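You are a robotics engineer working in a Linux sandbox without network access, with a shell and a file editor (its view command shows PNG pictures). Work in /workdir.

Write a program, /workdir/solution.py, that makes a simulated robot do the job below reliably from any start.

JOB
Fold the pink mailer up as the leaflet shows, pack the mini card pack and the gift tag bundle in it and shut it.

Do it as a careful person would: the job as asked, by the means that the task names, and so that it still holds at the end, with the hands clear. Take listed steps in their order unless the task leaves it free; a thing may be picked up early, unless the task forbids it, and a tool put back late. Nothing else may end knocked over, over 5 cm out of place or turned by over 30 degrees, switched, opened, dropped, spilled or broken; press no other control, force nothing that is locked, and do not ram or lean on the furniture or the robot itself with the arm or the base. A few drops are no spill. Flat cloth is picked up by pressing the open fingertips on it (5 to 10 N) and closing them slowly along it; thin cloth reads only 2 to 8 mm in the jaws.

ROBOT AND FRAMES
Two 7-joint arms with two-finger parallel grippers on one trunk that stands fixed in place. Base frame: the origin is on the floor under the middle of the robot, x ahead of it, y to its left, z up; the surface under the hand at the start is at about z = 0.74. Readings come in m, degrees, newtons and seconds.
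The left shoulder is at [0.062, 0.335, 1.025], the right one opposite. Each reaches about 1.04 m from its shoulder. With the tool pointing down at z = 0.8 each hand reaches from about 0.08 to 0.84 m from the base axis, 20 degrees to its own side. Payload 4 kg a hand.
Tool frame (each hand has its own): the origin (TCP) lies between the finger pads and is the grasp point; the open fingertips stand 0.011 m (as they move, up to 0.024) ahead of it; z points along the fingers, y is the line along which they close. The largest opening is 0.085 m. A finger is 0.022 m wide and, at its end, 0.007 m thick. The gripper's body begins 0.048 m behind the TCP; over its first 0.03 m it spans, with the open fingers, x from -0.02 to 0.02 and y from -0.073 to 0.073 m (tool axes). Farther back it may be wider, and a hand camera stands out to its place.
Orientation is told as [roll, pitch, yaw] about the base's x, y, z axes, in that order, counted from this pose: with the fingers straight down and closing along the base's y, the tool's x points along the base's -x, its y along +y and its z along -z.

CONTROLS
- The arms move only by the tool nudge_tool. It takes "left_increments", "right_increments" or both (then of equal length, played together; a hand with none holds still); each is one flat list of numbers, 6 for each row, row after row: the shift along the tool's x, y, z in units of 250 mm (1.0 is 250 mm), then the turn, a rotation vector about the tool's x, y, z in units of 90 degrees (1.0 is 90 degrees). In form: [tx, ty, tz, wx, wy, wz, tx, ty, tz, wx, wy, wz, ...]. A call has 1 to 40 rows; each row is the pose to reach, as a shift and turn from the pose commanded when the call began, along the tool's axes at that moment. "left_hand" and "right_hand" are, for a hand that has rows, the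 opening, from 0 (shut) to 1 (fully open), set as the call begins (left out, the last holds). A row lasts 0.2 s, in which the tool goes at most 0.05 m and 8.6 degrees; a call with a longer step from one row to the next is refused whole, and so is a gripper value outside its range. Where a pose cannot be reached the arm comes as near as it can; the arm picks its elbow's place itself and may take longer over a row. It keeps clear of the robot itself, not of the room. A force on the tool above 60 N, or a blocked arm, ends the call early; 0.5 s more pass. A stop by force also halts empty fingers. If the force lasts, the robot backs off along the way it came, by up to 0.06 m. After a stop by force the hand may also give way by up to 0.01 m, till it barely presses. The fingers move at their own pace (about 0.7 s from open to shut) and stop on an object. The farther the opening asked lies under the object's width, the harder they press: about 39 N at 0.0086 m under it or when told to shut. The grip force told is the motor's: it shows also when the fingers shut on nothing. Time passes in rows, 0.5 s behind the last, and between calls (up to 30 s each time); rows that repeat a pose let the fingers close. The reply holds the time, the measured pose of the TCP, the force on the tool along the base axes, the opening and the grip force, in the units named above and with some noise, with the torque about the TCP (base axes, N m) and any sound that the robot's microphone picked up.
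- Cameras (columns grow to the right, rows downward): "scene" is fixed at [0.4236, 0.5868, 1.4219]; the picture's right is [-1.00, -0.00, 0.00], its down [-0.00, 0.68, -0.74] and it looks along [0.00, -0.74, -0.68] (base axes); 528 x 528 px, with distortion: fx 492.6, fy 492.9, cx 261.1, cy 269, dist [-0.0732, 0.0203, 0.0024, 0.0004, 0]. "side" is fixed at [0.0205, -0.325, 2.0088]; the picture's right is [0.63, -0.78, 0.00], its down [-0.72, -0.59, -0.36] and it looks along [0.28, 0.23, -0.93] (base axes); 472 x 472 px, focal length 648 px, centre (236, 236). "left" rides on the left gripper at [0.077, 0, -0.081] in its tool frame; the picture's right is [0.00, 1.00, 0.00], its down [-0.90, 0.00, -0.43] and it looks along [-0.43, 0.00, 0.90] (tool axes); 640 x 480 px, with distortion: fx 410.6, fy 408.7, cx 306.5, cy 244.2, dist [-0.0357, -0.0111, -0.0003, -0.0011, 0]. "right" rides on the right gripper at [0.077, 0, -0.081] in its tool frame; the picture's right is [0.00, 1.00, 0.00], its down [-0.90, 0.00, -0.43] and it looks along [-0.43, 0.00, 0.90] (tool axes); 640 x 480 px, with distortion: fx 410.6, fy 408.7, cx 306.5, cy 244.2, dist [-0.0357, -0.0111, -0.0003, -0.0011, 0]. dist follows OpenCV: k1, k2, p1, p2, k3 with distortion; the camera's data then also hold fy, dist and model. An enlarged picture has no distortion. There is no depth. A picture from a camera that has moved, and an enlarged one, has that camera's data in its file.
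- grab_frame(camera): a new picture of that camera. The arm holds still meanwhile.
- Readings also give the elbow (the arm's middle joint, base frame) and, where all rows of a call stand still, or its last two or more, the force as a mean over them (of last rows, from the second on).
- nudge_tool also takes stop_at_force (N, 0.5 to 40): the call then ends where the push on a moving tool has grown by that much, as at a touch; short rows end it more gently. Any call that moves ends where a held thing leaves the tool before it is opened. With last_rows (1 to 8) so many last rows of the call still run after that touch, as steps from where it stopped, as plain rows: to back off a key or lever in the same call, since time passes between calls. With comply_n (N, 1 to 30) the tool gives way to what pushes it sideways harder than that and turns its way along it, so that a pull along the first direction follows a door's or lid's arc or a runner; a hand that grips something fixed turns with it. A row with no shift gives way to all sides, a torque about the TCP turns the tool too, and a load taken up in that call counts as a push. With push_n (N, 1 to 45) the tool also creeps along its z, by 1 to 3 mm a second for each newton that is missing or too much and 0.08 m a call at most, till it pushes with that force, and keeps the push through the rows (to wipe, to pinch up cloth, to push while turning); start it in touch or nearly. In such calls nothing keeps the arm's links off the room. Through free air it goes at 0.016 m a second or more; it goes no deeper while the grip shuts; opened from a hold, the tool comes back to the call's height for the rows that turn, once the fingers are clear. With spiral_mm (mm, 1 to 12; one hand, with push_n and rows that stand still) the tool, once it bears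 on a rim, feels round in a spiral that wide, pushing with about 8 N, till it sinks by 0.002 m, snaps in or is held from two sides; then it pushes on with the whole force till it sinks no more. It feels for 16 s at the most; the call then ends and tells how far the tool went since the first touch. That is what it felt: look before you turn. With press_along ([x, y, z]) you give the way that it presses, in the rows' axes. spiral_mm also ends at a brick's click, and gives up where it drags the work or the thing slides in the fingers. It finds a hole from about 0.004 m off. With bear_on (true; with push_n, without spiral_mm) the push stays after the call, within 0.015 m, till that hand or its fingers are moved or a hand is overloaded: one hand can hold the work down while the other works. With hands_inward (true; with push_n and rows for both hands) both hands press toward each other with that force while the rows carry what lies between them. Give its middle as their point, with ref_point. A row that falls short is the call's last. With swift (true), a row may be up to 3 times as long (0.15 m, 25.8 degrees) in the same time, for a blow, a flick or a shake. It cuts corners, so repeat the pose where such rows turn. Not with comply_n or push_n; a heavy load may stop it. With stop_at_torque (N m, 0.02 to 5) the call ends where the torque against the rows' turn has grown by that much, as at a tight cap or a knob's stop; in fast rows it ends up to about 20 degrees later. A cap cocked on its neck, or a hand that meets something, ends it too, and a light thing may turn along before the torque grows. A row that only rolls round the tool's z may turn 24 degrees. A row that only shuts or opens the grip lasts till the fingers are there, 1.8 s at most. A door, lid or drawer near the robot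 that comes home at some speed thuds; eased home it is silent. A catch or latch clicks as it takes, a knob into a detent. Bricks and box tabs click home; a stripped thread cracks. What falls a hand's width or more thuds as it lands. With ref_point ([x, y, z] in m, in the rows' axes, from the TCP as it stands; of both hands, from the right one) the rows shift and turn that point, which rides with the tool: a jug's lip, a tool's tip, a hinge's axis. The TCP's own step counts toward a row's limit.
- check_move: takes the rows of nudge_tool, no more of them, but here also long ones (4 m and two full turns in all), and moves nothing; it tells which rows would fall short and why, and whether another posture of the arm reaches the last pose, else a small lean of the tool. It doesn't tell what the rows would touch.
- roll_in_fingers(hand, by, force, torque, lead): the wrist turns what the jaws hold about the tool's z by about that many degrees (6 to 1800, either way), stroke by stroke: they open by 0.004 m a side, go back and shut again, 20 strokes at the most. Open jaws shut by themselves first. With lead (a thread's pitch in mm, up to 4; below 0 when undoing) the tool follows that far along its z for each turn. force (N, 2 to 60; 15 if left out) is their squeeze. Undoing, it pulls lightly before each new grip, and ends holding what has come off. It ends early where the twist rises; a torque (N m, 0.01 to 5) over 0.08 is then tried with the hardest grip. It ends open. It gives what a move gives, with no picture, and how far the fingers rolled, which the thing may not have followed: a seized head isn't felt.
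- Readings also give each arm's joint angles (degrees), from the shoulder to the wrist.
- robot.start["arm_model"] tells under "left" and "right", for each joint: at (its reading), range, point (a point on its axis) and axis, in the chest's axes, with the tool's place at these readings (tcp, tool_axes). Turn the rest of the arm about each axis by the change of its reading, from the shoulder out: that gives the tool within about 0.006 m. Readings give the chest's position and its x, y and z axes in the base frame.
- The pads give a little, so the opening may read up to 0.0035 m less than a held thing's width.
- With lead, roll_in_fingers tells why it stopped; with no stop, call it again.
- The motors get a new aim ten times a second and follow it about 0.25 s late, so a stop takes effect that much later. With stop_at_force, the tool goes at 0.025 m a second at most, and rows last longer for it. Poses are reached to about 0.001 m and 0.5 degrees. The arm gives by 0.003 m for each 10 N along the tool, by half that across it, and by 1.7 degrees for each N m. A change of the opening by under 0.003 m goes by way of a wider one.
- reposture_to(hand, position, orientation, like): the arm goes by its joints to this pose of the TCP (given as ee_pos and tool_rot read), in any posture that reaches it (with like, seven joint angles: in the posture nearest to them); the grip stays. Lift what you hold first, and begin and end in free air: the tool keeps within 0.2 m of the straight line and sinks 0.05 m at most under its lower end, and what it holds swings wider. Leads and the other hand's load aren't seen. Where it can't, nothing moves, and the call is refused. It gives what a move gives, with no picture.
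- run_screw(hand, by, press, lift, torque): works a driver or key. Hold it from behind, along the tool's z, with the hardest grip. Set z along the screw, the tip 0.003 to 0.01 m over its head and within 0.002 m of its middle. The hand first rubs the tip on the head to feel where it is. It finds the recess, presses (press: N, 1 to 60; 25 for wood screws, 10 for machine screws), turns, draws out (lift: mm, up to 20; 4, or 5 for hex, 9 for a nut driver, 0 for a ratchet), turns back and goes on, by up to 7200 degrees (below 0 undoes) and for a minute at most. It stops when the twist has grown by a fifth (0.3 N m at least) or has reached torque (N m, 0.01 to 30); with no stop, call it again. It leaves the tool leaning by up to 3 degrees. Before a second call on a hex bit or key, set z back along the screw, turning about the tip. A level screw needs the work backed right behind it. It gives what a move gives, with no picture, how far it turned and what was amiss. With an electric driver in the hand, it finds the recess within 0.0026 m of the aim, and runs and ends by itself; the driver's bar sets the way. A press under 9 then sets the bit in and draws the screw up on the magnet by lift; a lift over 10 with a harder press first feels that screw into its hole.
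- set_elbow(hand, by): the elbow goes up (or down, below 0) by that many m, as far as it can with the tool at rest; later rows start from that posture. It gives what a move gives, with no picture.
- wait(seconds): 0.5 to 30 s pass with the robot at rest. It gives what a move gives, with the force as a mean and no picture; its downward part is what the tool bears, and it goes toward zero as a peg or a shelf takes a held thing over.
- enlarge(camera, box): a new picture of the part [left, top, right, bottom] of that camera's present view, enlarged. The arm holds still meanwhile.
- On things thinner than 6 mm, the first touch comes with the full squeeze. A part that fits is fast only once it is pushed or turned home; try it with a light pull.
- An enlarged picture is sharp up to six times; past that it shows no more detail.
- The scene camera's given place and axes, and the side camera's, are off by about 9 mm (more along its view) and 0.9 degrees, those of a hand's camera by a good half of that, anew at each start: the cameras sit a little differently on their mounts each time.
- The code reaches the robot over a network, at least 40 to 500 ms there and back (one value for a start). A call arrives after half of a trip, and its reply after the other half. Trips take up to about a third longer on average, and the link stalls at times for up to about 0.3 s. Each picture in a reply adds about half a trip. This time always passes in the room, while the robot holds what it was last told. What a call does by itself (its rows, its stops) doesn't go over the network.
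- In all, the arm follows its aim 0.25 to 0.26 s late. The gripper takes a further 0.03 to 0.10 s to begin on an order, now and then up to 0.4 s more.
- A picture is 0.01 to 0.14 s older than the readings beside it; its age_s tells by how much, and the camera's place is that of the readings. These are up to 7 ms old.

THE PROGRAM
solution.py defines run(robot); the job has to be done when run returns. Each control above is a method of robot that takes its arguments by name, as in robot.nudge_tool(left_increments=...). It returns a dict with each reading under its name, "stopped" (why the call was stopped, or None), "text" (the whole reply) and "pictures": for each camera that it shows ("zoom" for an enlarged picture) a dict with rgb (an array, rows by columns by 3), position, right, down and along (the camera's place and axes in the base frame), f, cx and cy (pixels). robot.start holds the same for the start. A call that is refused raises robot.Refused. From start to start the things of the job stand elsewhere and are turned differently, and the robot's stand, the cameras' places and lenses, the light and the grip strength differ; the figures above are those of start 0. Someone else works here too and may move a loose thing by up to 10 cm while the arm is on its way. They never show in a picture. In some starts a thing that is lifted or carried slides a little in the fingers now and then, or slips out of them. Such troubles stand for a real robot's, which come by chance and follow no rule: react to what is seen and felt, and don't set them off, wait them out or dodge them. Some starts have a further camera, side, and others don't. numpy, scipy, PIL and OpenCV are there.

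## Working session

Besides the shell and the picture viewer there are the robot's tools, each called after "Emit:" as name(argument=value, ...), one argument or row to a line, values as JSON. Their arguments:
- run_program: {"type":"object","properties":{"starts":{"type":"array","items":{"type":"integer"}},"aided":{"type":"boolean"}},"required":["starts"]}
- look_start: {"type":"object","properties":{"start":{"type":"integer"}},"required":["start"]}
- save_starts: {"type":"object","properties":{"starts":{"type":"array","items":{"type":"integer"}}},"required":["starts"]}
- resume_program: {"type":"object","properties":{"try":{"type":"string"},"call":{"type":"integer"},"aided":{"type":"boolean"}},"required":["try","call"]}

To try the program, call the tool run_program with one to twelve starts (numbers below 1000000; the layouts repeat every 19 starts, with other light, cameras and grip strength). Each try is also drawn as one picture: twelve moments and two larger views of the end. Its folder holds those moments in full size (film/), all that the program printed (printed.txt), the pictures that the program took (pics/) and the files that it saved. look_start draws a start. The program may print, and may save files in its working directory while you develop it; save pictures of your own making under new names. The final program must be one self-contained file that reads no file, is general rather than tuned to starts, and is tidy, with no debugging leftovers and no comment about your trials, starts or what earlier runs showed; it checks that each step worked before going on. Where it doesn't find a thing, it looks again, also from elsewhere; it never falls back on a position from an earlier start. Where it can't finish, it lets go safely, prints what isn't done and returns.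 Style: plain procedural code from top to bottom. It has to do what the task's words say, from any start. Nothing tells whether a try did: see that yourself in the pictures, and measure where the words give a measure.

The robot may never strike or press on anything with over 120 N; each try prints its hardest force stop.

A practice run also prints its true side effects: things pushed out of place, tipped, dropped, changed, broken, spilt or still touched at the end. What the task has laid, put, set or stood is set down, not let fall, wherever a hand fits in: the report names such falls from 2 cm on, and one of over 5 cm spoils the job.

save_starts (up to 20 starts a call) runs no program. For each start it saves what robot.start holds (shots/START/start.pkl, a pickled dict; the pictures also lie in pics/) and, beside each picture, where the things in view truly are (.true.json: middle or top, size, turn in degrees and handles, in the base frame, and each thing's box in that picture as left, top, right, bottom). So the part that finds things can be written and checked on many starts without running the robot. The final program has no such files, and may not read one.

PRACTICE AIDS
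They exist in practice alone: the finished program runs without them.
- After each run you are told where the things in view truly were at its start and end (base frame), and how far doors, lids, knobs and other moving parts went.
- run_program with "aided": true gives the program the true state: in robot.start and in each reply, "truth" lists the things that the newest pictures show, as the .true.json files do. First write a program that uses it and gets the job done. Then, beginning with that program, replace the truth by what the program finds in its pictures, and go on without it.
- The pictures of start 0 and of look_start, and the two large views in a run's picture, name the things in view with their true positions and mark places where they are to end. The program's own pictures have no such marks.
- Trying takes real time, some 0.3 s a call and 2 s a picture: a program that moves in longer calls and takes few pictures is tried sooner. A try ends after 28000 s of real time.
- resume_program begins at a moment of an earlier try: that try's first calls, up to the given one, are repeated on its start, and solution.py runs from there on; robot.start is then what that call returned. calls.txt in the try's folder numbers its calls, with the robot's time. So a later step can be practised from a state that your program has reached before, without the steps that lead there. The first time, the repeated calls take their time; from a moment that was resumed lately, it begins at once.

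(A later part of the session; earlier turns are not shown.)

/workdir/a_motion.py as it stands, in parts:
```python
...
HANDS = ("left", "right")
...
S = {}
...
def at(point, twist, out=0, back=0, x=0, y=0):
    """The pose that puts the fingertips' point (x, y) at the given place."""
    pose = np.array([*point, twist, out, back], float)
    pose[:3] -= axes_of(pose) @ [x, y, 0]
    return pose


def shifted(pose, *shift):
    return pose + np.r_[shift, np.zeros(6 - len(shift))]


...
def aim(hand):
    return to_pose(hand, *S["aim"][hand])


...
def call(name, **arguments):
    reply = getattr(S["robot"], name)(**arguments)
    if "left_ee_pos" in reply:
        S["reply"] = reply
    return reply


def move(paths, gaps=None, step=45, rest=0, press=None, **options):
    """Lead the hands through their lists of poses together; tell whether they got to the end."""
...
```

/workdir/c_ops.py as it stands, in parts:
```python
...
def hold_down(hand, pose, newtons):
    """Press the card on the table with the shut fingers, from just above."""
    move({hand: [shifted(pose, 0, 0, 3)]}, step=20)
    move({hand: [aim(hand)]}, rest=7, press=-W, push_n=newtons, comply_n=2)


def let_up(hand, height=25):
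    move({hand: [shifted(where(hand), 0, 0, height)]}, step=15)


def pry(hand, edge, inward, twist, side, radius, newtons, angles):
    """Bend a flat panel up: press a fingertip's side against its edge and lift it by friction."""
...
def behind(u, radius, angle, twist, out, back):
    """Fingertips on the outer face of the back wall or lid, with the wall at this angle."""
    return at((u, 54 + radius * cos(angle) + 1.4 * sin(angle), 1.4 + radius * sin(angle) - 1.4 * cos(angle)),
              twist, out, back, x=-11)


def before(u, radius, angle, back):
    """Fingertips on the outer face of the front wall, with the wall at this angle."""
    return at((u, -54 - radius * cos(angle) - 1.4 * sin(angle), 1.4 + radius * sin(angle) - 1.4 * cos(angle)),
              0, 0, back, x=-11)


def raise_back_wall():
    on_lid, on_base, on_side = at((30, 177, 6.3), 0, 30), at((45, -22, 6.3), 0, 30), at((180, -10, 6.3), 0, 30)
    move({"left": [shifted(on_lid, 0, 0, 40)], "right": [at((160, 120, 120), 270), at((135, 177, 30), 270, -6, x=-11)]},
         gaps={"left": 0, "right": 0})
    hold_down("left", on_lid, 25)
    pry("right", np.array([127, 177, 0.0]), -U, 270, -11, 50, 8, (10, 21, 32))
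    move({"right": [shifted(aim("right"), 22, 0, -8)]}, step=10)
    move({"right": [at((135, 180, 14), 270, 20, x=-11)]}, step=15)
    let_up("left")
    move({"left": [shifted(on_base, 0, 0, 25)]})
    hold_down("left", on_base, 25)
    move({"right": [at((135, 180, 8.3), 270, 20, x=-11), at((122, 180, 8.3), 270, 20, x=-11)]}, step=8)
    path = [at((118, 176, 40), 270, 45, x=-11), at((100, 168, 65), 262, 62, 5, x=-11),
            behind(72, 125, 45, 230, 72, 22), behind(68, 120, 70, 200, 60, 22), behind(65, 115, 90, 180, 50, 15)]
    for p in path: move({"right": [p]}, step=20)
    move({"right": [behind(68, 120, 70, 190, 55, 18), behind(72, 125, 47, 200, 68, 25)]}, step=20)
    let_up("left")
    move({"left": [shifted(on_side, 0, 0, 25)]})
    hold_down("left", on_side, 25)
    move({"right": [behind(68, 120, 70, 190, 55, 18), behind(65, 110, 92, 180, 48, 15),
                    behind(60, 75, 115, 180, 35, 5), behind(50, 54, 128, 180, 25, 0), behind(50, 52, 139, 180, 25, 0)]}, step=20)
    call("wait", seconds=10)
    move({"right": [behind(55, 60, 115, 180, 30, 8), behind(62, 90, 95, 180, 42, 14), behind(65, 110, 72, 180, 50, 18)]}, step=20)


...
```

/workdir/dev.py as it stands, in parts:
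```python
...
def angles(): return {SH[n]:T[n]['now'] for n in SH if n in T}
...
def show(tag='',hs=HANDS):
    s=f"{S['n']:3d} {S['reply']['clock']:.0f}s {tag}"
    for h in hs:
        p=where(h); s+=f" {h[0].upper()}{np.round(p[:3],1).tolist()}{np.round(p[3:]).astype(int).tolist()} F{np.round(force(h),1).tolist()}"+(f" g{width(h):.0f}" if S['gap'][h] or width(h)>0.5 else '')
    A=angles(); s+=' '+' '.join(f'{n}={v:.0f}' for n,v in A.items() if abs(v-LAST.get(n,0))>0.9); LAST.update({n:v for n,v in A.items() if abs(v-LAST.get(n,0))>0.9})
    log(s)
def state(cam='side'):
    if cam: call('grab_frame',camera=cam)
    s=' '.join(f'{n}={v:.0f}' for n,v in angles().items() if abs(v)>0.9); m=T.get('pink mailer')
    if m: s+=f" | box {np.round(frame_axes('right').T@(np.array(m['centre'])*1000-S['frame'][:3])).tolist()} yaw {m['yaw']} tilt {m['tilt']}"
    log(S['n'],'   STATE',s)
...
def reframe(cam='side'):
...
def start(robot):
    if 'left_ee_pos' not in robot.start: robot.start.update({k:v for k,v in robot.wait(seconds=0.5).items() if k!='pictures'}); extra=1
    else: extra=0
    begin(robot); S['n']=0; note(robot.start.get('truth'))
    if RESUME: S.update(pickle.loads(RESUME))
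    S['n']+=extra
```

```bash
cd /workdir && ./lg
```

```text
02:18:19
runs/023_start5
  7 16s  L[29.3 175.8 48.4][0 30 0] F[0.3 -0.7 0.6] R[147.8 177.6 31.3][270 -6 0] F[-0.3 0.0 -0.3] 
  8 17s  L[29.4 176.3 11.3][0 30 0] F[-0.2 -0.6 -0.4] 
  9 19s  L[29.3 177.1 3.2][0 31 0] F[-0.9 -1.9 23.5] 
 10 20s  R[144.4 178.0 5.7][270 -6 0] F[-0.2 -0.1 -0.1] 
 11 22s  R[138.0 178.9 0.9][270 -6 0] F[3.8 0.6 2.4] 
 12 23s  R[138.1 178.9 0.9][270 -6 0] F[7.1 -1.1 3.2] 
 13 24s  R[137.4 178.9 8.1][270 -7 0] F[7.0 1.0 -0.8] Rw=8
 14 25s  R[134.6 179.0 19.4][270 -7 0] F[8.3 -0.0 1.5] Rw=21
 15 26s  R[130.2 178.8 28.2][270 -7 0] F[8.5 1.6 2.2] Rw=33
 16 28s  R[144.8 178.9 18.1][270 -6 0] F[0.3 -0.1 0.5] Rw=12
 17 29s  R[145.4 178.9 10.6][270 20 0] F[0.1 -0.2 -0.5] 
 18 30s  L[31.7 172.5 22.6][0 30 0] F[-0.2 -0.5 0.0] 
 19 32s  L[44.3 -21.5 30.3][0 30 0] F[-1.2 -0.7 0.0] 
 20 34s  L[43.5 -22.9 7.9][0 30 0] F[0.4 0.1 0.0] 
 21 36s  L[43.7 -22.8 3.1][0 31 0] F[0.8 -2.1 25.8] 
 22 37s  R[133.7 180.0 5.7][270 20 0] F[2.3 -0.2 0.1] Rw=13
 23 39s  R[126.0 176.5 33.3][270 45 0] F[0.3 -1.0 -1.1] B=6 lid=2 Rw=31
 24 40s  R[105.5 170.2 56.2][262 62 5] F[-0.8 -0.6 -0.1] B=0 lid=-0 Rw=12
 25 42s  R[74.3 148.1 79.7][230 72 21] F[-0.3 0.4 0.7] 
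 26 43s  R[67.4 104.1 107.8][200 60 22] F[-0.5 0.0 -0.1] 
 27 45s  R[62.6 66.3 113.3][180 50 15] F[-0.1 -0.4 0.1] 
 28 47s  R[71.2 149.1 85.9][200 68 25] F[-0.4 -0.9 0.3] 
 29 49s  L[46.9 -24.8 28.6][0 30 0] F[-0.4 -0.1 0.7] 
 30 50s  L[180.5 -9.4 33.2][0 30 0] F[0.5 1.0 -0.1] 
 31 51s  L[180.4 -10.4 10.4][0 30 0] F[0.6 -0.6 -0.2] 
 32 53s  L[180.8 -10.2 3.2][0 31 0] F[0.7 -0.8 23.2] 
 33 56s  R[50.2 27.1 35.9][180 25 0] F[0.6 0.9 0.4] 
 35 70s  R[64.0 100.9 103.2][180 50 18] F[-1.3 -1.0 -0.4] 
36    STATE Rw=12 | box [-2.0 -3.0 2.0] yaw -89.0 tilt 0
 37 71s  L[180.8 -12.8 30.0][0 31 1] F[0.1 0.1 0.0] 
 38 78s  L[43.1 6.4 21.1][0 30 0] F[0.7 0.2 -0.2] R[34.3 -129.7 25.4][0 0 6] F[-1.2 -0.2 0.1] 
 39 79s  L[43.2 5.3 8.2][0 30 0] F[1.2 -0.4 -0.6] 
 40 81s  L[43.2 6.0 3.3][0 31 0] F[0.6 -2.6 31.2] 
 41 82s  R[35.3 -128.5 4.1][0 0 6] F[-0.2 0.1 0.3] 
 42 84s  R[35.6 -124.3 1.1][0 0 7] F[-0.4 -9.2 4.5] 
 43 85s  R[35.7 -123.9 1.2][0 0 7] F[0.3 -11.3 5.6] 
 44 86s  R[36.8 -121.9 9.0][0 -1 7] F[0.9 -9.0 -0.3] F=8
 45 88s  R[35.6 -109.4 23.0][0 0 6] F[-0.3 0.6 -0.7] F=0
 46 89s  R[35.6 -96.9 27.5][0 0 6] F[0.1 0.9 -0.1] 
 47 90s  R[35.1 -122.4 19.3][0 0 6] F[0.1 0.8 -0.4] 
 48 92s  R[35.1 -134.4 9.8][0 0 -20] F[-0.0 -0.6 1.3] 
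 49 93s  R[35.4 -119.0 4.6][0 0 -20] F[-0.1 -0.4 0.2] 
 50 96s  R[35.1 -26.5 32.9][0 0 -20] F[-0.7 -0.6 1.0] 
 52 108s  R[34.3 -92.0 41.5][0 0 -20] F[-0.4 -0.7 0.1] 
53    STATE  | box [-2.0 2.0 1.0] yaw -86.0 tilt 0
```

```bash
cd /workdir && python3 - <<'EOF'
s=open('c_ops.py').read()
s=s[:s.index('def raise_back_wall')]+'''def start_front_wall():
    on_base = at((-25, 35, 6.3), 0, 30)
    move({"left": [shifted(on_base, 0, 0, 30)], "right": [at((28, -120, 25), 0, 0, 6, x=-11)]},
         gaps={"left": 0, "right": 0})
    hold_down("left", on_base, 34)
    pry("right", np.array([28, -113, 0.0]), V, 0, -11, 59, 12, (10, 21, 33))
    move({"right": [shifted(aim("right"), 0, -24, -6)]}, step=10)
    let_up("left", 35)


def raise_back_wall():
    on_wall, on_base, on_side = at((10, -96, 6.3), 0, 15), at((45, -22, 6.3), 0, 25), at((180, -10, 6.3), 0, 20)
    move({"right": [at((120, -120, 70), 0), at((200, 40, 100), 135), at((160, 178, 50), 270, 40, x=-11)],
          "left": [aim("left"), shifted(on_wall, 0, 0, 30)]})
    move({"left": [shifted(on_wall, 0, 0, 14)]})
    move({"left": [shifted(on_wall, 0, 0, -5)]}, step=5); state()
    move({"right": [at((140, 178, 19), 270, 45, x=-11), at((116, 178, 20), 270, 45, x=-11)]}, step=15)
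    move({"right": [at((98, 172, 52), 270, 58, x=-11)]}, step=15)
    move({"right": [at((70, 162, 75), 258, 70, 8, x=-11)]}, step=15)
    move({"left": [shifted(on_wall, 0, 0, 28), shifted(on_base, 0, 0, 28)]}, step=20)
    hold_down("left", on_base, 25); state()
    path = [behind(70, 125, 50, 228, 72, 24), behind(68, 120, 70, 200, 60, 24), behind(65, 115, 90, 180, 50, 15)]
    for p in path: move({"right": [p]}, step=20)
    move({"right": [behind(68, 120, 70, 190, 55, 18), behind(72, 125, 47, 200, 68, 25)]}, step=20)
    let_up("left")
    move({"left": [shifted(on_side, 0, 0, 25)]})
    hold_down("left", on_side, 25); state()
    move({"right": [behind(68, 120, 70, 190, 55, 18), behind(65, 110, 92, 180, 48, 15),
                    behind(60, 75, 115, 180, 35, 5), behind(50, 54, 128, 180, 25, 0), behind(50, 52, 139, 180, 25, 0)]}, step=20)
    call("wait", seconds=10); show()
    move({"right": [behind(55, 60, 115, 180, 30, 8), behind(62, 90, 95, 180, 42, 14), behind(65, 110, 72, 180, 50, 18)]}, step=20)


def raise_front_wall():
    on_base = at((42, 6, 6.3), 0, 30)
    let_up("left")
    move({"left": [shifted(on_base, 40, -5, 25), shifted(on_base, 0, 0, 15)],
          "right": [at((200, 110, 110), 180, 40, 10), at((220, -20, 120), 90, 15), at((120, -110, 80), 0),
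                    at((35, -125, 25), 0, 0, -20, x=-11)]})
    hold_down("left", on_base, 25)
    move({"right": [at((35, -123, 8.3), 0, 0, -20, x=-11), at((35, -108, 8.3), 0, 0, -20, x=-11)]}, step=8)
    move({"right": [before(35, 52, a, -20) for a in (20, 35, 50, 65, 80, 95, 110, 125, 138)]}, step=15)
    call("wait", seconds=10); show()
    move({"right": [before(35, 52, a, -20) for a in (120, 100, 80, 60)]}, step=20)
'''
open('c_ops.py','w').write(s)
EOF
cat > e.py <<'EOF'
def run(robot):
    start(robot); S['loaded']=set(HANDS)
    start_front_wall(); state()
    if angles()['F']<10: return
    raise_back_wall(); state()
    if angles()['B']<60: return
    reframe()
    raise_front_wall(); state()
EOF
./mk 22 6
```

```text
/workdir/runs/022_start5
```

Emit:
resume_program(
  try="runs/022_start5",
  call=6,
  aided=true,
)

```text
start 5: the program ran to its end; ended at 105 s after 46 calls; force stops 0; side effects: card mailer is still touched; picture: runs/024_start5/film.png
truly, at the start (base frame, m): pink mailer middle [0.475, -0.041, 0.741], turned -86.0 degrees; mini card pack middle [0.557, 0.264, 0.749], turned -24.0 degrees; pink mailer inside top [0.479, -0.041, 0.743], turned -86.0 degrees; gift tag bundle middle [0.515, -0.371, 0.749], turned 172.0 degrees; pink mailer left inner wall middle [0.462, 0.141, 0.741], turned to 0.0 degrees (shut 90.0, open 0.0); pink mailer left wall top middle [0.464, 0.109, 0.741], turned to 0.0 degrees (shut 90.0, open 0.0); pink mailer right front ear middle [0.402, -0.156, 0.741], turned to -0.0 degrees (shut 90.0, open 0.0); pink mailer left outer wall middle [0.466, 0.076, 0.741], turned to -0.0 degrees (shut 90.0, open 0.0); pink mailer right wall top middle [0.487, -0.192, 0.741], turned to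 0.0 degrees (shut 90.0, open 0.0); pink mailer right outer wall middle [0.484, -0.159, 0.741], turned to -0.0 degrees (shut 90.0, open 0.0); pink mailer right inner wall middle [0.489, -0.224, 0.741], turned to 0.0 degrees (shut 90.0, open 0.0); pink mailer left front ear middle [0.385, 0.061, 0.741], turned to -0.0 degrees (shut 90.0, open 0.0); pink mailer left back ear middle [0.549, 0.073, 0.741], turned to 0.0 degrees (shut 90.0, open 0.0); pink mailer front wall middle [0.392, -0.048, 0.741], turned to 0.0 degrees (shut 90.0, open 0.0); pink mailer right back ear middle [0.565, -0.144, 0.741], turned to 0.0 degrees (shut 90.0, open 0.0); pink mailer back wall middle [0.559, -0.035, 0.741], turned to -0.0 degrees (shut 90.0, open 0.0)
truly, at the end (base frame, m): pink mailer middle [0.444, -0.004, 0.741], turned -87.0 degrees; mini card pack middle [0.557, 0.264, 0.749], turned -24.0 degrees; pink mailer inside top [0.448, -0.004, 0.743], turned -87.0 degrees; gift tag bundle middle [0.515, -0.371, 0.749], turned 172.0 degrees; pink mailer front wall middle [0.385, -0.008, 0.77], turned to 80.5 degrees (shut 90.0, open 0.0); pink mailer left outer wall middle [0.437, 0.113, 0.742], turned to 0.1 degrees (shut 90.0, open 0.0); pink mailer left back ear middle [0.498, 0.108, 0.769], turned to -0.0 degrees (shut 90.0, open 0.0); pink mailer back wall middle [0.505, -0.001, 0.77], turned to 76.6 degrees (shut 90.0, open 0.0); pink mailer left front ear middle [0.378, 0.101, 0.769], turned to -1.2 degrees (shut 90.0, open 0.0); pink mailer right front ear middle [0.391, -0.116, 0.769], turned to -1.2 degrees (shut 90.0, open 0.0); pink mailer left wall top middle [0.435, 0.146, 0.742], turned to -0.5 degrees (shut 90.0, open 0.0); pink mailer left lid wing middle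 [0.517, 0.099, 0.85], turned to 0.0 degrees (shut 90.0, open 0.0); pink mailer lid middle [0.523, 0.0, 0.85], turned to 0.6 degrees (shut 90.0, open 0.0); pink mailer left inner wall middle [0.433, 0.178, 0.742], turned to 0.5 degrees (shut 90.0, open 0.0); pink mailer right outer wall middle [0.451, -0.122, 0.742], turned to 0.0 degrees (shut 90.0, open 0.0); pink mailer right wall top middle [0.453, -0.155, 0.742], turned to -0.2 degrees (shut 90.0, open 0.0)
truly, parts that move: pink mailer left inner wall turns from 90 (shut) to 0 (open) degrees: 0 at the start, 0 to 0.9 on the way, 0.5 at the end; pink mailer left wall top turns from 90 (shut) to 0 (open) degrees: 0 at the start, -0.8 to 0.2 on the way, -0.5 at the end; pink mailer right front ear turns from 90 (shut) to 0 (open) degrees: -0 at the start, -2.8 to -0 on the way, -1.2 at the end; pink mailer left outer wall turns from 90 (shut) to 0 (open) degrees: -0 at the start, -0 to 4 on the way, 0.1 at the end; pink mailer right wall top turns from 90 (shut) to 0 (open) degrees: 0 at the start, -0.2 to 0 on the way, -0.2 at the end; pink mailer right outer wall turns from 90 (shut) to 0 (open) degrees: -0 at the start, -0 to 0.2 on the way, 0 at the end; pink mailer right inner wall turns from 90 (shut) to 0 (open) degrees: 0 at the start, 0 to 0.3 on the way, 0.3 at the end; pink mailer left front ear turns from 90 (shut) to 0 (open) degrees: -0 at the start, -2.8 to 2 on the way, -1.2 at the end
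```

```bash
cd /workdir && ./lg
```

```text
02:24:15
runs/024_start5
  7 9s  L[-25.4 34.3 39.9][0 30 0] F[0.1 -0.6 0.6] R[28.6 -129.2 26.3][0 0 6] F[-0.2 0.2 -0.3] 
  8 10s  L[-25.7 34.2 11.3][0 30 0] F[-0.2 -0.8 -0.6] 
  9 13s  L[-25.7 34.7 3.4][0 32 0] F[0.9 -1.5 31.7] 
 10 14s  R[29.1 -127.2 5.4][0 0 6] F[0.4 -0.6 -0.9] 
 11 16s  R[28.9 -123.8 0.9][0 0 7] F[0.5 -9.0 5.5] 
 12 17s  R[28.9 -123.8 1.1][0 0 7] F[2.0 -11.0 5.6] 
 13 18s  R[29.4 -122.7 9.1][0 0 7] F[-0.5 -11.5 -1.2] F=8
 14 19s  R[29.6 -119.5 21.2][0 0 7] F[0.0 -11.8 -0.9] F=20
 15 20s  R[29.7 -113.7 33.8][0 0 7] F[0.9 -13.3 3.4] F=33
 16 22s  R[28.9 -128.1 27.6][0 0 6] F[0.3 -0.1 -0.9] F=12
 17 23s  L[-21.3 30.1 34.6][0 31 0] F[0.7 -0.3 0.0] 
18    STATE F=12 | box [-2.0 -2.0 2.0] yaw -89.0 tilt 0
 19 32s  L[8.4 -95.6 35.7][0 15 0] F[0.6 -0.3 0.3] R[169.8 178.0 43.8][270 40 0] F[0.9 0.2 -1.2] 
 20 33s  L[8.4 -96.2 19.6][0 15 0] F[0.4 0.2 0.3] 
 21 34s  L[8.6 -95.8 3.7][0 15 0] F[-0.2 -1.2 5.5] F=7
22    STATE F=7 | box [-2.0 -2.0 8.0] yaw -89.0 tilt 7
 23 36s  R[124.0 178.8 13.4][270 45 0] F[0.6 0.7 -0.2] 
 24 38s  R[104.1 172.6 43.6][270 58 0] F[-0.2 -0.2 -0.8] F=15 B=1 Rw=3
 25 39s  R[74.3 164.2 65.8][258 70 8] F[1.2 2.0 -0.9] F=19 B=3 lid=1 Rw=6
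 26 41s  L[45.4 -22.5 34.6][0 25 0] F[0.0 -1.0 0.2] F=14 B=2 Lfe=1 Lo=1 Rw=3
 27 42s  L[44.0 -20.2 12.2][0 25 -1] F[1.7 0.6 9.0] B=14 lid=7 Lo=4 Rw=13
 28 44s  L[44.2 -18.8 3.2][0 26 -1] F[1.9 -1.5 24.4] B=32 lid=8 Lo=1 Rw=14
29    STATE F=13 B=32 lid=8 Lfe=1 Rw=14 | box [-8.0 -3.0 1.0] yaw -85.0 tilt 0
 30 46s  R[71.5 140.1 87.8][228 72 24] F[1.5 2.6 -0.8] B=47 Rw=6
 31 48s  R[67.1 104.7 107.5][200 60 24] F[0.0 2.6 -0.3] B=68 Rw=4
 32 50s  R[63.0 65.8 115.0][180 50 15] F[0.3 2.5 -0.2] B=88 lid=7 Rw=2
 33 51s  R[71.0 148.3 87.5][200 68 25] F[0.8 1.3 -0.3] B=48 lid=2
 34 53s  L[47.3 -22.6 27.6][0 25 0] F[0.4 0.5 -0.3] B=46
 35 55s  L[177.1 -9.0 31.5][0 20 0] F[-0.9 1.0 0.3] B=46
 36 56s  L[177.8 -10.9 9.7][0 20 0] F[0.3 0.7 0.4] 
 37 58s  L[177.8 -10.6 2.8][0 21 0] F[1.1 -2.8 26.0] 
38    STATE B=46 lid=2 Lfe=1 Rw=2 | box [-9.0 -8.0 2.0] yaw -87.0 tilt 0
 39 62s  R[51.1 26.1 39.5][180 25 0] F[0.0 0.7 2.5] B=134 lid=1
 40 72s  L[177.9 -10.4 2.8][0 21 0] F[1.2 -2.7 25.8] R[51.1 26.1 39.3][180 25 0] F[-0.3 2.1 2.3] 
 41 74s  R[64.9 99.4 104.6][180 50 18] F[0.1 -0.8 0.3] B=77
42    STATE B=77 Lfe=1 Rw=1 | box [-9.0 -8.0 2.0] yaw -87.0 tilt 0
43    frame [444.2 -4.7 740.0 -86.8] 8
 44 77s  L[169.7 0.2 31.0][-2 20 1] F[0.6 -1.1 -0.4] 
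 45 84s  L[41.6 6.2 21.2][0 30 0] F[0.5 0.4 0.2] R[36.9 -136.9 22.2][0 0 -20] F[0.1 -0.4 -0.1] 
 46 85s  L[42.6 5.4 9.1][0 30 0] F[-0.1 -0.3 -0.1] 
 47 88s  L[43.1 5.7 3.3][0 31 0] F[2.2 -1.5 25.1] 
 48 89s  R[35.9 -120.3 4.0][0 0 -20] F[0.6 -0.4 -0.5] 
 49 92s  R[35.2 -27.5 35.8][0 0 -20] F[-1.9 -2.9 4.5] F=136 Lfe=-1 Rfe=-1
 50 102s  L[43.0 6.1 3.3][0 31 0] F[0.7 -0.7 25.0] R[35.2 -27.0 35.6][0 0 -20] F[0.1 -1.6 3.3] Lfe=-3 Rfe=-3
 51 104s  R[36.4 -91.8 43.0][0 0 -20] F[0.2 0.3 0.6] F=80 Lfe=-1 Rfe=-1
52    STATE F=80 B=77 Lfe=-1 Rfe=-1 | box [-1.0 -0.0 1.0] yaw -87.0 tilt 0
```

```bash
cd /workdir && ls && cat mk lg && cat a_motion.py
```

```text
a_motion.py
c_ops.py
chk.py
dev.py
e.py
geo.py
lg
mk
old
pics
runs
shots
solution.py
start0
t2.py
t3.py
t5.py
v
#!/usr/bin/env python3
import sys,pickle,glob
res=None
if len(sys.argv)>2:
    d=glob.glob('/workdir/runs/'+(sys.argv[1] if '_' in sys.argv[1] else '%03d_*'%int(sys.argv[1])))[0]; res=pickle.load(open(d+'/kept.pkl','rb'))[int(sys.argv[2])]; print(d)
src=''.join(open(f).read() for f in sorted(glob.glob('/workdir/[a-d]_*.py')))
open('/workdir/solution.py','w').write('RESUME=%r\n'%res+src+open('/workdir/dev.py').read()+open('/workdir/e.py').read())
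compile(open('/workdir/solution.py').read(),'s','exec')
#!/bin/bash
date +%T; cd /workdir; for d in $(ls -d runs/* | tail -${1:-1}); do echo $d; cat $d/log.txt; done
import cv2
import numpy as np
from scipy.optimize import least_squares
from scipy.spatial.transform import Rotation

HANDS = ("left", "right")
SIDE = {"left": -1, "right": 1}
OTHER = {"left": "right", "right": "left"}
U, V, W = np.eye(3)
CARD = 2.8
GIVE = 0.5
S = {}


class Failed(Exception):
    """A step that could not be done."""


# ---------------------------------------------------------------- motion

def turn(axis, degrees):
    return Rotation.from_rotvec(np.asarray(axis, float) * np.radians(degrees)).as_matrix()


def sin(degrees):
    return np.sin(np.radians(degrees))


def cos(degrees):
    return np.cos(np.radians(degrees))


def wrap(degrees, period=360):
    return (degrees + period / 2) % period - period / 2


def tip_ahead(gap):
    """How far the fingertips stand ahead of the TCP."""
    return np.sqrt(57.5 ** 2 - (gap / 2 - 5.7) ** 2) - 33.2


def axes_of(pose):
    """Tool axes of a pose, on the hand's own side."""
    twist, out, back = pose[3:]
    upright = np.array([[0, -1, 0], [-1, 0, 0], [0, 0, -1.0]])
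    return turn([-back, out, 0], 1) @ turn(W, -twist) @ upright


def at(point, twist, out=0, back=0, x=0, y=0):
    """The pose that puts the fingertips' point (x, y) at the given place."""
    pose = np.array([*point, twist, out, back], float)
    pose[:3] -= axes_of(pose) @ [x, y, 0]
    return pose


def shifted(pose, *shift):
    return pose + np.r_[shift, np.zeros(6 - len(shift))]


def frame_axes(hand):
    return turn(W, S["frame"][3]) @ np.diag([SIDE[hand], 1, 1])


def to_tool(hand, pose):
    """TCP and tool axes in the base frame."""
    axes = frame_axes(hand) @ axes_of(pose) @ np.diag([1, SIDE[hand], 1])
    tip = S["frame"][:3] + frame_axes(hand) @ pose[:3]
    return tip - axes[:, 2] * tip_ahead(S["gap"][hand]), axes


def to_pose(hand, tcp, axes):
    tip = frame_axes(hand).T @ (tcp + axes[:, 2] * tip_ahead(S["gap"][hand]) - S["frame"][:3])
    axes = frame_axes(hand).T @ axes
    wrist = -axes[:, 2]
    lean = wrist[:2] * np.degrees(np.arccos(min(wrist[2], 1))) / max(np.hypot(*wrist[:2]), 1e-9)
    camera = turn([lean[1], -lean[0], 0], 1) @ axes[:, 0]
    twist = (np.degrees(np.arctan2(-camera[0], -camera[1])) + 50) % 360 - 50
    return np.r_[tip, twist, lean]


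def measured(hand):
    reply = S["reply"]
    axes = Rotation.from_euler("xyz", reply[hand + "_tool_rot"], degrees=True).as_matrix() @ np.diag([-1, 1, -1])
    return np.array(reply[hand + "_ee_pos"]) * 1000, axes


def where(hand):
    return to_pose(hand, *measured(hand))


def aim(hand):
    return to_pose(hand, *S["aim"][hand])


def force(hand):
    return frame_axes(hand).T @ np.array(S["reply"][hand + "_ft_force"])


def width(hand):
    return S["reply"][hand + "_gripper_width"] * 1000


def call(name, **arguments):
    reply = getattr(S["robot"], name)(**arguments)
    if "left_ee_pos" in reply:
        S["reply"] = reply
    return reply


def move(paths, gaps=None, step=45, rest=0, press=None, **options):
    """Lead the hands through their lists of poses together; tell whether they got to the end."""
    paths = dict(paths)
    for hand in paths:
        if hand in S["loaded"] and np.linalg.norm(force(hand)) < 2.2:
            S["aim"][hand] = measured(hand)
            S["loaded"].discard(hand)
    for hand, gap in (gaps or {}).items():
        paths.setdefault(hand, [aim(hand)])
        S["gap"][hand] = gap
        options[hand + "_hand"] = gap / 85
    rows = {hand: [S["aim"][hand]] for hand in paths}
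    for i in range(max(len(path) for path in paths.values())):
        legs = {hand: (to_pose(hand, *rows[hand][-1]), np.asarray(path[min(i, len(path) - 1)], float))
                for hand, path in paths.items()}
        count = 1
        for hand, (a, b) in legs.items():
            tools = [to_tool(hand, a + (b - a) * t) for t in np.linspace(0, 1, 9)]
            for (p, first), (q, second) in zip(tools, tools[1:]):
                angle = np.degrees(Rotation.from_matrix(first.T @ second).magnitude())
                count = max(count, int(8 * max(np.linalg.norm(q - p) / step, angle / 8.2)) + 1)
        for hand, (a, b) in legs.items():
            rows[hand] += [to_tool(hand, a + (b - a) * (j + 1) / count) for j in range(count)]
    rows = {hand: row[1:] + row[-1:] * rest for hand, row in rows.items()}
    for first in range(0, len(rows[hand]), 40):
        arguments = dict(options)
        for hand in rows:
            origin, axes = S["aim"][hand]
            part = rows[hand][first:first + 40]
            arguments[hand + "_increments"] = [
                float(value) for p, turned in part
                for value in np.r_[axes.T @ (p - origin) / 250,
                                   Rotation.from_matrix(axes.T @ turned).as_rotvec() / (np.pi / 2)]]
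            if press is not None:
                arguments["press_along"] = [float(value) for value in axes.T @ frame_axes(hand) @ press]
            S["aim"][hand] = part[-1]
        reply = call("nudge_tool", **arguments)
        short = bool(reply["stopped"]) or "out of reach" in reply["text"]
        if short or "push_n" in options:
            for hand in rows:
                tcp, axes = measured(hand)
                S["aim"][hand] = tcp - GIVE * np.array(reply[hand + "_ft_force"]), axes
                S["loaded"].add(hand)
        if short:
            return False
    return True


def begin(robot):
    S.clear()
    S.update(robot=robot, reply=robot.start, loaded=set(), frame=np.array([400, 0, 740, -90.0]))
    S["gap"] = {hand: max(0, width(hand)) for hand in HANDS}
    S["aim"] = {hand: measured(hand) for hand in HANDS}
```

```bash
cd /workdir && cat c_ops.py dev.py e.py
```

```text
# ---------------------------------------------------------------- folding

def hold_down(hand, pose, newtons):
    """Press the card on the table with the shut fingers, from just above."""
    move({hand: [shifted(pose, 0, 0, 3)]}, step=20)
    move({hand: [aim(hand)]}, rest=7, press=-W, push_n=newtons, comply_n=2)


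def let_up(hand, height=25):
    move({hand: [shifted(where(hand), 0, 0, height)]}, step=15)


def pry(hand, edge, inward, twist, side, radius, newtons, angles):
    """Bend a flat panel up: press a fingertip's side against its edge and lift it by friction."""
    lean = 6 * inward[:2]
    start = at(edge - 0.7 * W, twist, *lean, x=side)
    move({hand: [shifted(start, *(5 * W - 5 * inward))]}, step=25)
    move({hand: [shifted(start, *(-5 * inward)), shifted(start, *(inward * newtons / 2.4))]}, step=3)
    move({hand: [aim(hand)]}, rest=1, press=inward, push_n=newtons)
    for last in angles:
        first = np.degrees(np.arcsin((where(hand)[2] - start[2] - 0.2 * max(0, force(hand)[2])) / radius))
        here = aim(hand)
        arc = [radius * (inward * (cos(first) - cos(a)) + W * (sin(a) - sin(first)))
               for a in np.linspace(first, last, 3)[1:]]
        middle = (first + last) / 2
        move({hand: [shifted(here, *point) for point in arc]}, step=8,
             press=inward * cos(middle) - W * sin(middle), push_n=newtons)


def behind(u, radius, angle, twist, out, back):
    """Fingertips on the outer face of the back wall or lid, with the wall at this angle."""
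    return at((u, 54 + radius * cos(angle) + 1.4 * sin(angle), 1.4 + radius * sin(angle) - 1.4 * cos(angle)),
              twist, out, back, x=-11)


def before(u, radius, angle, back):
    """Fingertips on the outer face of the front wall, with the wall at this angle."""
    return at((u, -54 - radius * cos(angle) - 1.4 * sin(angle), 1.4 + radius * sin(angle) - 1.4 * cos(angle)),
              0, 0, back, x=-11)


def start_front_wall():
    on_base = at((-25, 35, 6.3), 0, 30)
    move({"left": [shifted(on_base, 0, 0, 30)], "right": [at((28, -120, 25), 0, 0, 6, x=-11)]},
         gaps={"left": 0, "right": 0})
    hold_down("left", on_base, 34)
    pry("right", np.array([28, -113, 0.0]), V, 0, -11, 59, 12, (10, 21, 33))
    move({"right": [shifted(aim("right"), 0, -24, -6)]}, step=10)
    let_up("left", 35)


def raise_back_wall():
    on_wall, on_base, on_side = at((10, -96, 6.3), 0, 15), at((45, -22, 6.3), 0, 25), at((180, -10, 6.3), 0, 20)
    move({"right": [at((120, -120, 70), 0), at((200, 40, 100), 135), at((160, 178, 50), 270, 40, x=-11)],
          "left": [aim("left"), shifted(on_wall, 0, 0, 30)]})
    move({"left": [shifted(on_wall, 0, 0, 14)]})
    move({"left": [shifted(on_wall, 0, 0, -5)]}, step=5); state()
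    move({"right": [at((140, 178, 19), 270, 45, x=-11), at((116, 178, 20), 270, 45, x=-11)]}, step=15)
    move({"right": [at((98, 172, 52), 270, 58, x=-11)]}, step=15)
    move({"right": [at((70, 162, 75), 258, 70, 8, x=-11)]}, step=15)
    move({"left": [shifted(on_wall, 0, 0, 28), shifted(on_base, 0, 0, 28)]}, step=20)
    hold_down("left", on_base, 25); state()
    path = [behind(70, 125, 50, 228, 72, 24), behind(68, 120, 70, 200, 60, 24), behind(65, 115, 90, 180, 50, 15)]
    for p in path: move({"right": [p]}, step=20)
    move({"right": [behind(68, 120, 70, 190, 55, 18), behind(72, 125, 47, 200, 68, 25)]}, step=20)
    let_up("left")
    move({"left": [shifted(on_side, 0, 0, 25)]})
    hold_down("left", on_side, 25); state()
    move({"right": [behind(68, 120, 70, 190, 55, 18), behind(65, 110, 92, 180, 48, 15),
                    behind(60, 75, 115, 180, 35, 5), behind(50, 54, 128, 180, 25, 0), behind(50, 52, 139, 180, 25, 0)]}, step=20)
    call("wait", seconds=10); show()
    move({"right": [behind(55, 60, 115, 180, 30, 8), behind(62, 90, 95, 180, 42, 14), behind(65, 110, 72, 180, 50, 18)]}, step=20)


def raise_front_wall():
    on_base = at((42, 6, 6.3), 0, 30)
    let_up("left")
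    move({"left": [shifted(on_base, 40, -5, 25), shifted(on_base, 0, 0, 15)],
          "right": [at((200, 110, 110), 180, 40, 10), at((220, -20, 120), 90, 15), at((120, -110, 80), 0),
                    at((35, -125, 25), 0, 0, -20, x=-11)]})
    hold_down("left", on_base, 25)
    move({"right": [at((35, -123, 8.3), 0, 0, -20, x=-11), at((35, -108, 8.3), 0, 0, -20, x=-11)]}, step=8)
    move({"right": [before(35, 52, a, -20) for a in (20, 35, 50, 65, 80, 95, 110, 125, 138)]}, step=15)
    call("wait", seconds=10); show()
    move({"right": [before(35, 52, a, -20) for a in (120, 100, 80, 60)]}, step=20)

# ---- dev hooks
import pickle
np.set_printoptions(suppress=True,linewidth=200)
LOG=[]; KEPT={}; T={}; TRACE=[]
def log(*a):
    LOG.append(' '.join(str(x) for x in a).replace(', ',' ')); open('log.txt','w').write('\n'.join(LOG)+'\n')
SH={'front wall':'F','back wall':'B','lid':'lid','tuck flap':'tuck'}
for _s in('left','right'):
    for _a,_b in(('front ear','fe'),('back ear','be'),('outer wall','o'),('wall top','t'),('inner wall','i'),('lid wing','w')): SH[_s+' '+_a]=_s[0].upper()+_b
def note(t):
    if t: T.clear()
    for x in (t['things'] if isinstance(t,dict) else t or []): T[x['name'].replace('pink mailer ','')]=x
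def angles(): return {SH[n]:T[n]['now'] for n in SH if n in T}
_call=call
def call(name,**k):
    r=_call(name,**k); S['n']=S.get('n',0)+1; note(r.get('truth'))
    odd=[l for l in r['text'].split('\n') if not any(l.startswith(s) for s in('clock','left_','right_','chest','left joints','right joints'))]
    if odd and name not in('grab_frame','enlarge'): log('   !',S['n'],[o[:48] if o.startswith('stopped in') and 'as was asked' in o else o[:200] for o in odd])
    if name!='nudge_tool': keep()
    return r
def keep():
    KEPT[S['n']]=pickle.dumps({k:v for k,v in S.items() if k not in('robot','reply')}); pickle.dump(KEPT,open('kept.pkl','wb'))
    TRACE.append(dict(n=S['n'],frame=S['frame'].copy(),tool={h:measured(h) for h in HANDS},gap={h:width(h) for h in HANDS},A=angles(),q={h:S['reply'][h+'_joint angles'] for h in HANDS})); pickle.dump(TRACE,open('trace.pkl','wb'))
_move=move
def move(paths,*a,**k):
    ok=_move(paths,*a,**k); keep()
    if S.get('verbose',True): show('',[h for h in HANDS if h in paths or h in (k.get('gaps') or {})])
    return ok
LAST={}
def show(tag='',hs=HANDS):
    s=f"{S['n']:3d} {S['reply']['clock']:.0f}s {tag}"
    for h in hs:
        p=where(h); s+=f" {h[0].upper()}{np.round(p[:3],1).tolist()}{np.round(p[3:]).astype(int).tolist()} F{np.round(force(h),1).tolist()}"+(f" g{width(h):.0f}" if S['gap'][h] or width(h)>0.5 else '')
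    A=angles(); s+=' '+' '.join(f'{n}={v:.0f}' for n,v in A.items() if abs(v-LAST.get(n,0))>0.9); LAST.update({n:v for n,v in A.items() if abs(v-LAST.get(n,0))>0.9})
    log(s)
def state(cam='side'):
    if cam: call('grab_frame',camera=cam)
    s=' '.join(f'{n}={v:.0f}' for n,v in angles().items() if abs(v)>0.9); m=T.get('pink mailer')
    if m: s+=f" | box {np.round(frame_axes('right').T@(np.array(m['centre'])*1000-S['frame'][:3])).tolist()} yaw {m['yaw']} tilt {m['tilt']}"
    log(S['n'],'   STATE',s)
def true_frame(cam='side'):
    import geo_panels
def reframe(cam='side'):
    if cam: call('grab_frame',camera=cam)
    P={'right inner wall':(183.1,0),'left inner wall':(-183.1,0),'right outer wall':(118,0),'left outer wall':(-118,0),'right wall top':(151,0),'left wall top':(-151,0),'back wall':(0,83.5),'lid':(0,165.4),'tuck flap':(0,243.6),'left back ear':(-108.6,82.1),'right back ear':(108.6,82.1),'pink mailer':(0,0),'left lid wing':(-98.6,166),'right lid wing':(98.6,166)}
    a=[P[k] for k in P if k in T and T[k]['centre'][2]<0.7435]; b=[T[k]['centre'][:2] for k in P if k in T and T[k]['centre'][2]<0.7435]
    Q={'front wall':(0,-54),'back wall':(0,54),'right outer wall':(88.3,0),'left outer wall':(-88.3,0)}
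    a+=[Q[k] for k in Q if k in T]; b+=[T[k]['pivot'][:2] for k in Q if k in T]
    a=np.array(a)@[1,1j]; b=np.array(b)@[1000,1000j]
    if len(a)<3: m=T['pink mailer']; S['frame']=np.array([m['centre'][0]*1000,m['centre'][1]*1000,740,m['yaw']])
    else:
        e=((b-b.mean())*np.conj(a-a.mean())).sum(); e/=abs(e); o=b.mean()-e*a.mean(); S['frame']=np.array([o.real,o.imag,740,np.degrees(np.angle(e))])
    log(S['n'],'   frame',S['frame'].round(1).tolist(),len(a)); keep()
def snap(box,cam='scene'): return call('enlarge',camera=cam,box=box)
def start(robot):
    if 'left_ee_pos' not in robot.start: robot.start.update({k:v for k,v in robot.wait(seconds=0.5).items() if k!='pictures'}); extra=1
    else: extra=0
    begin(robot); S['n']=0; note(robot.start.get('truth'))
    if RESUME: S.update(pickle.loads(RESUME))
    S['n']+=extra
def run(robot):
    start(robot); S['loaded']=set(HANDS)
    start_front_wall(); state()
    if angles()['F']<10: return
    raise_back_wall(); state()
    if angles()['B']<60: return
    reframe()
    raise_front_wall(); state()
```

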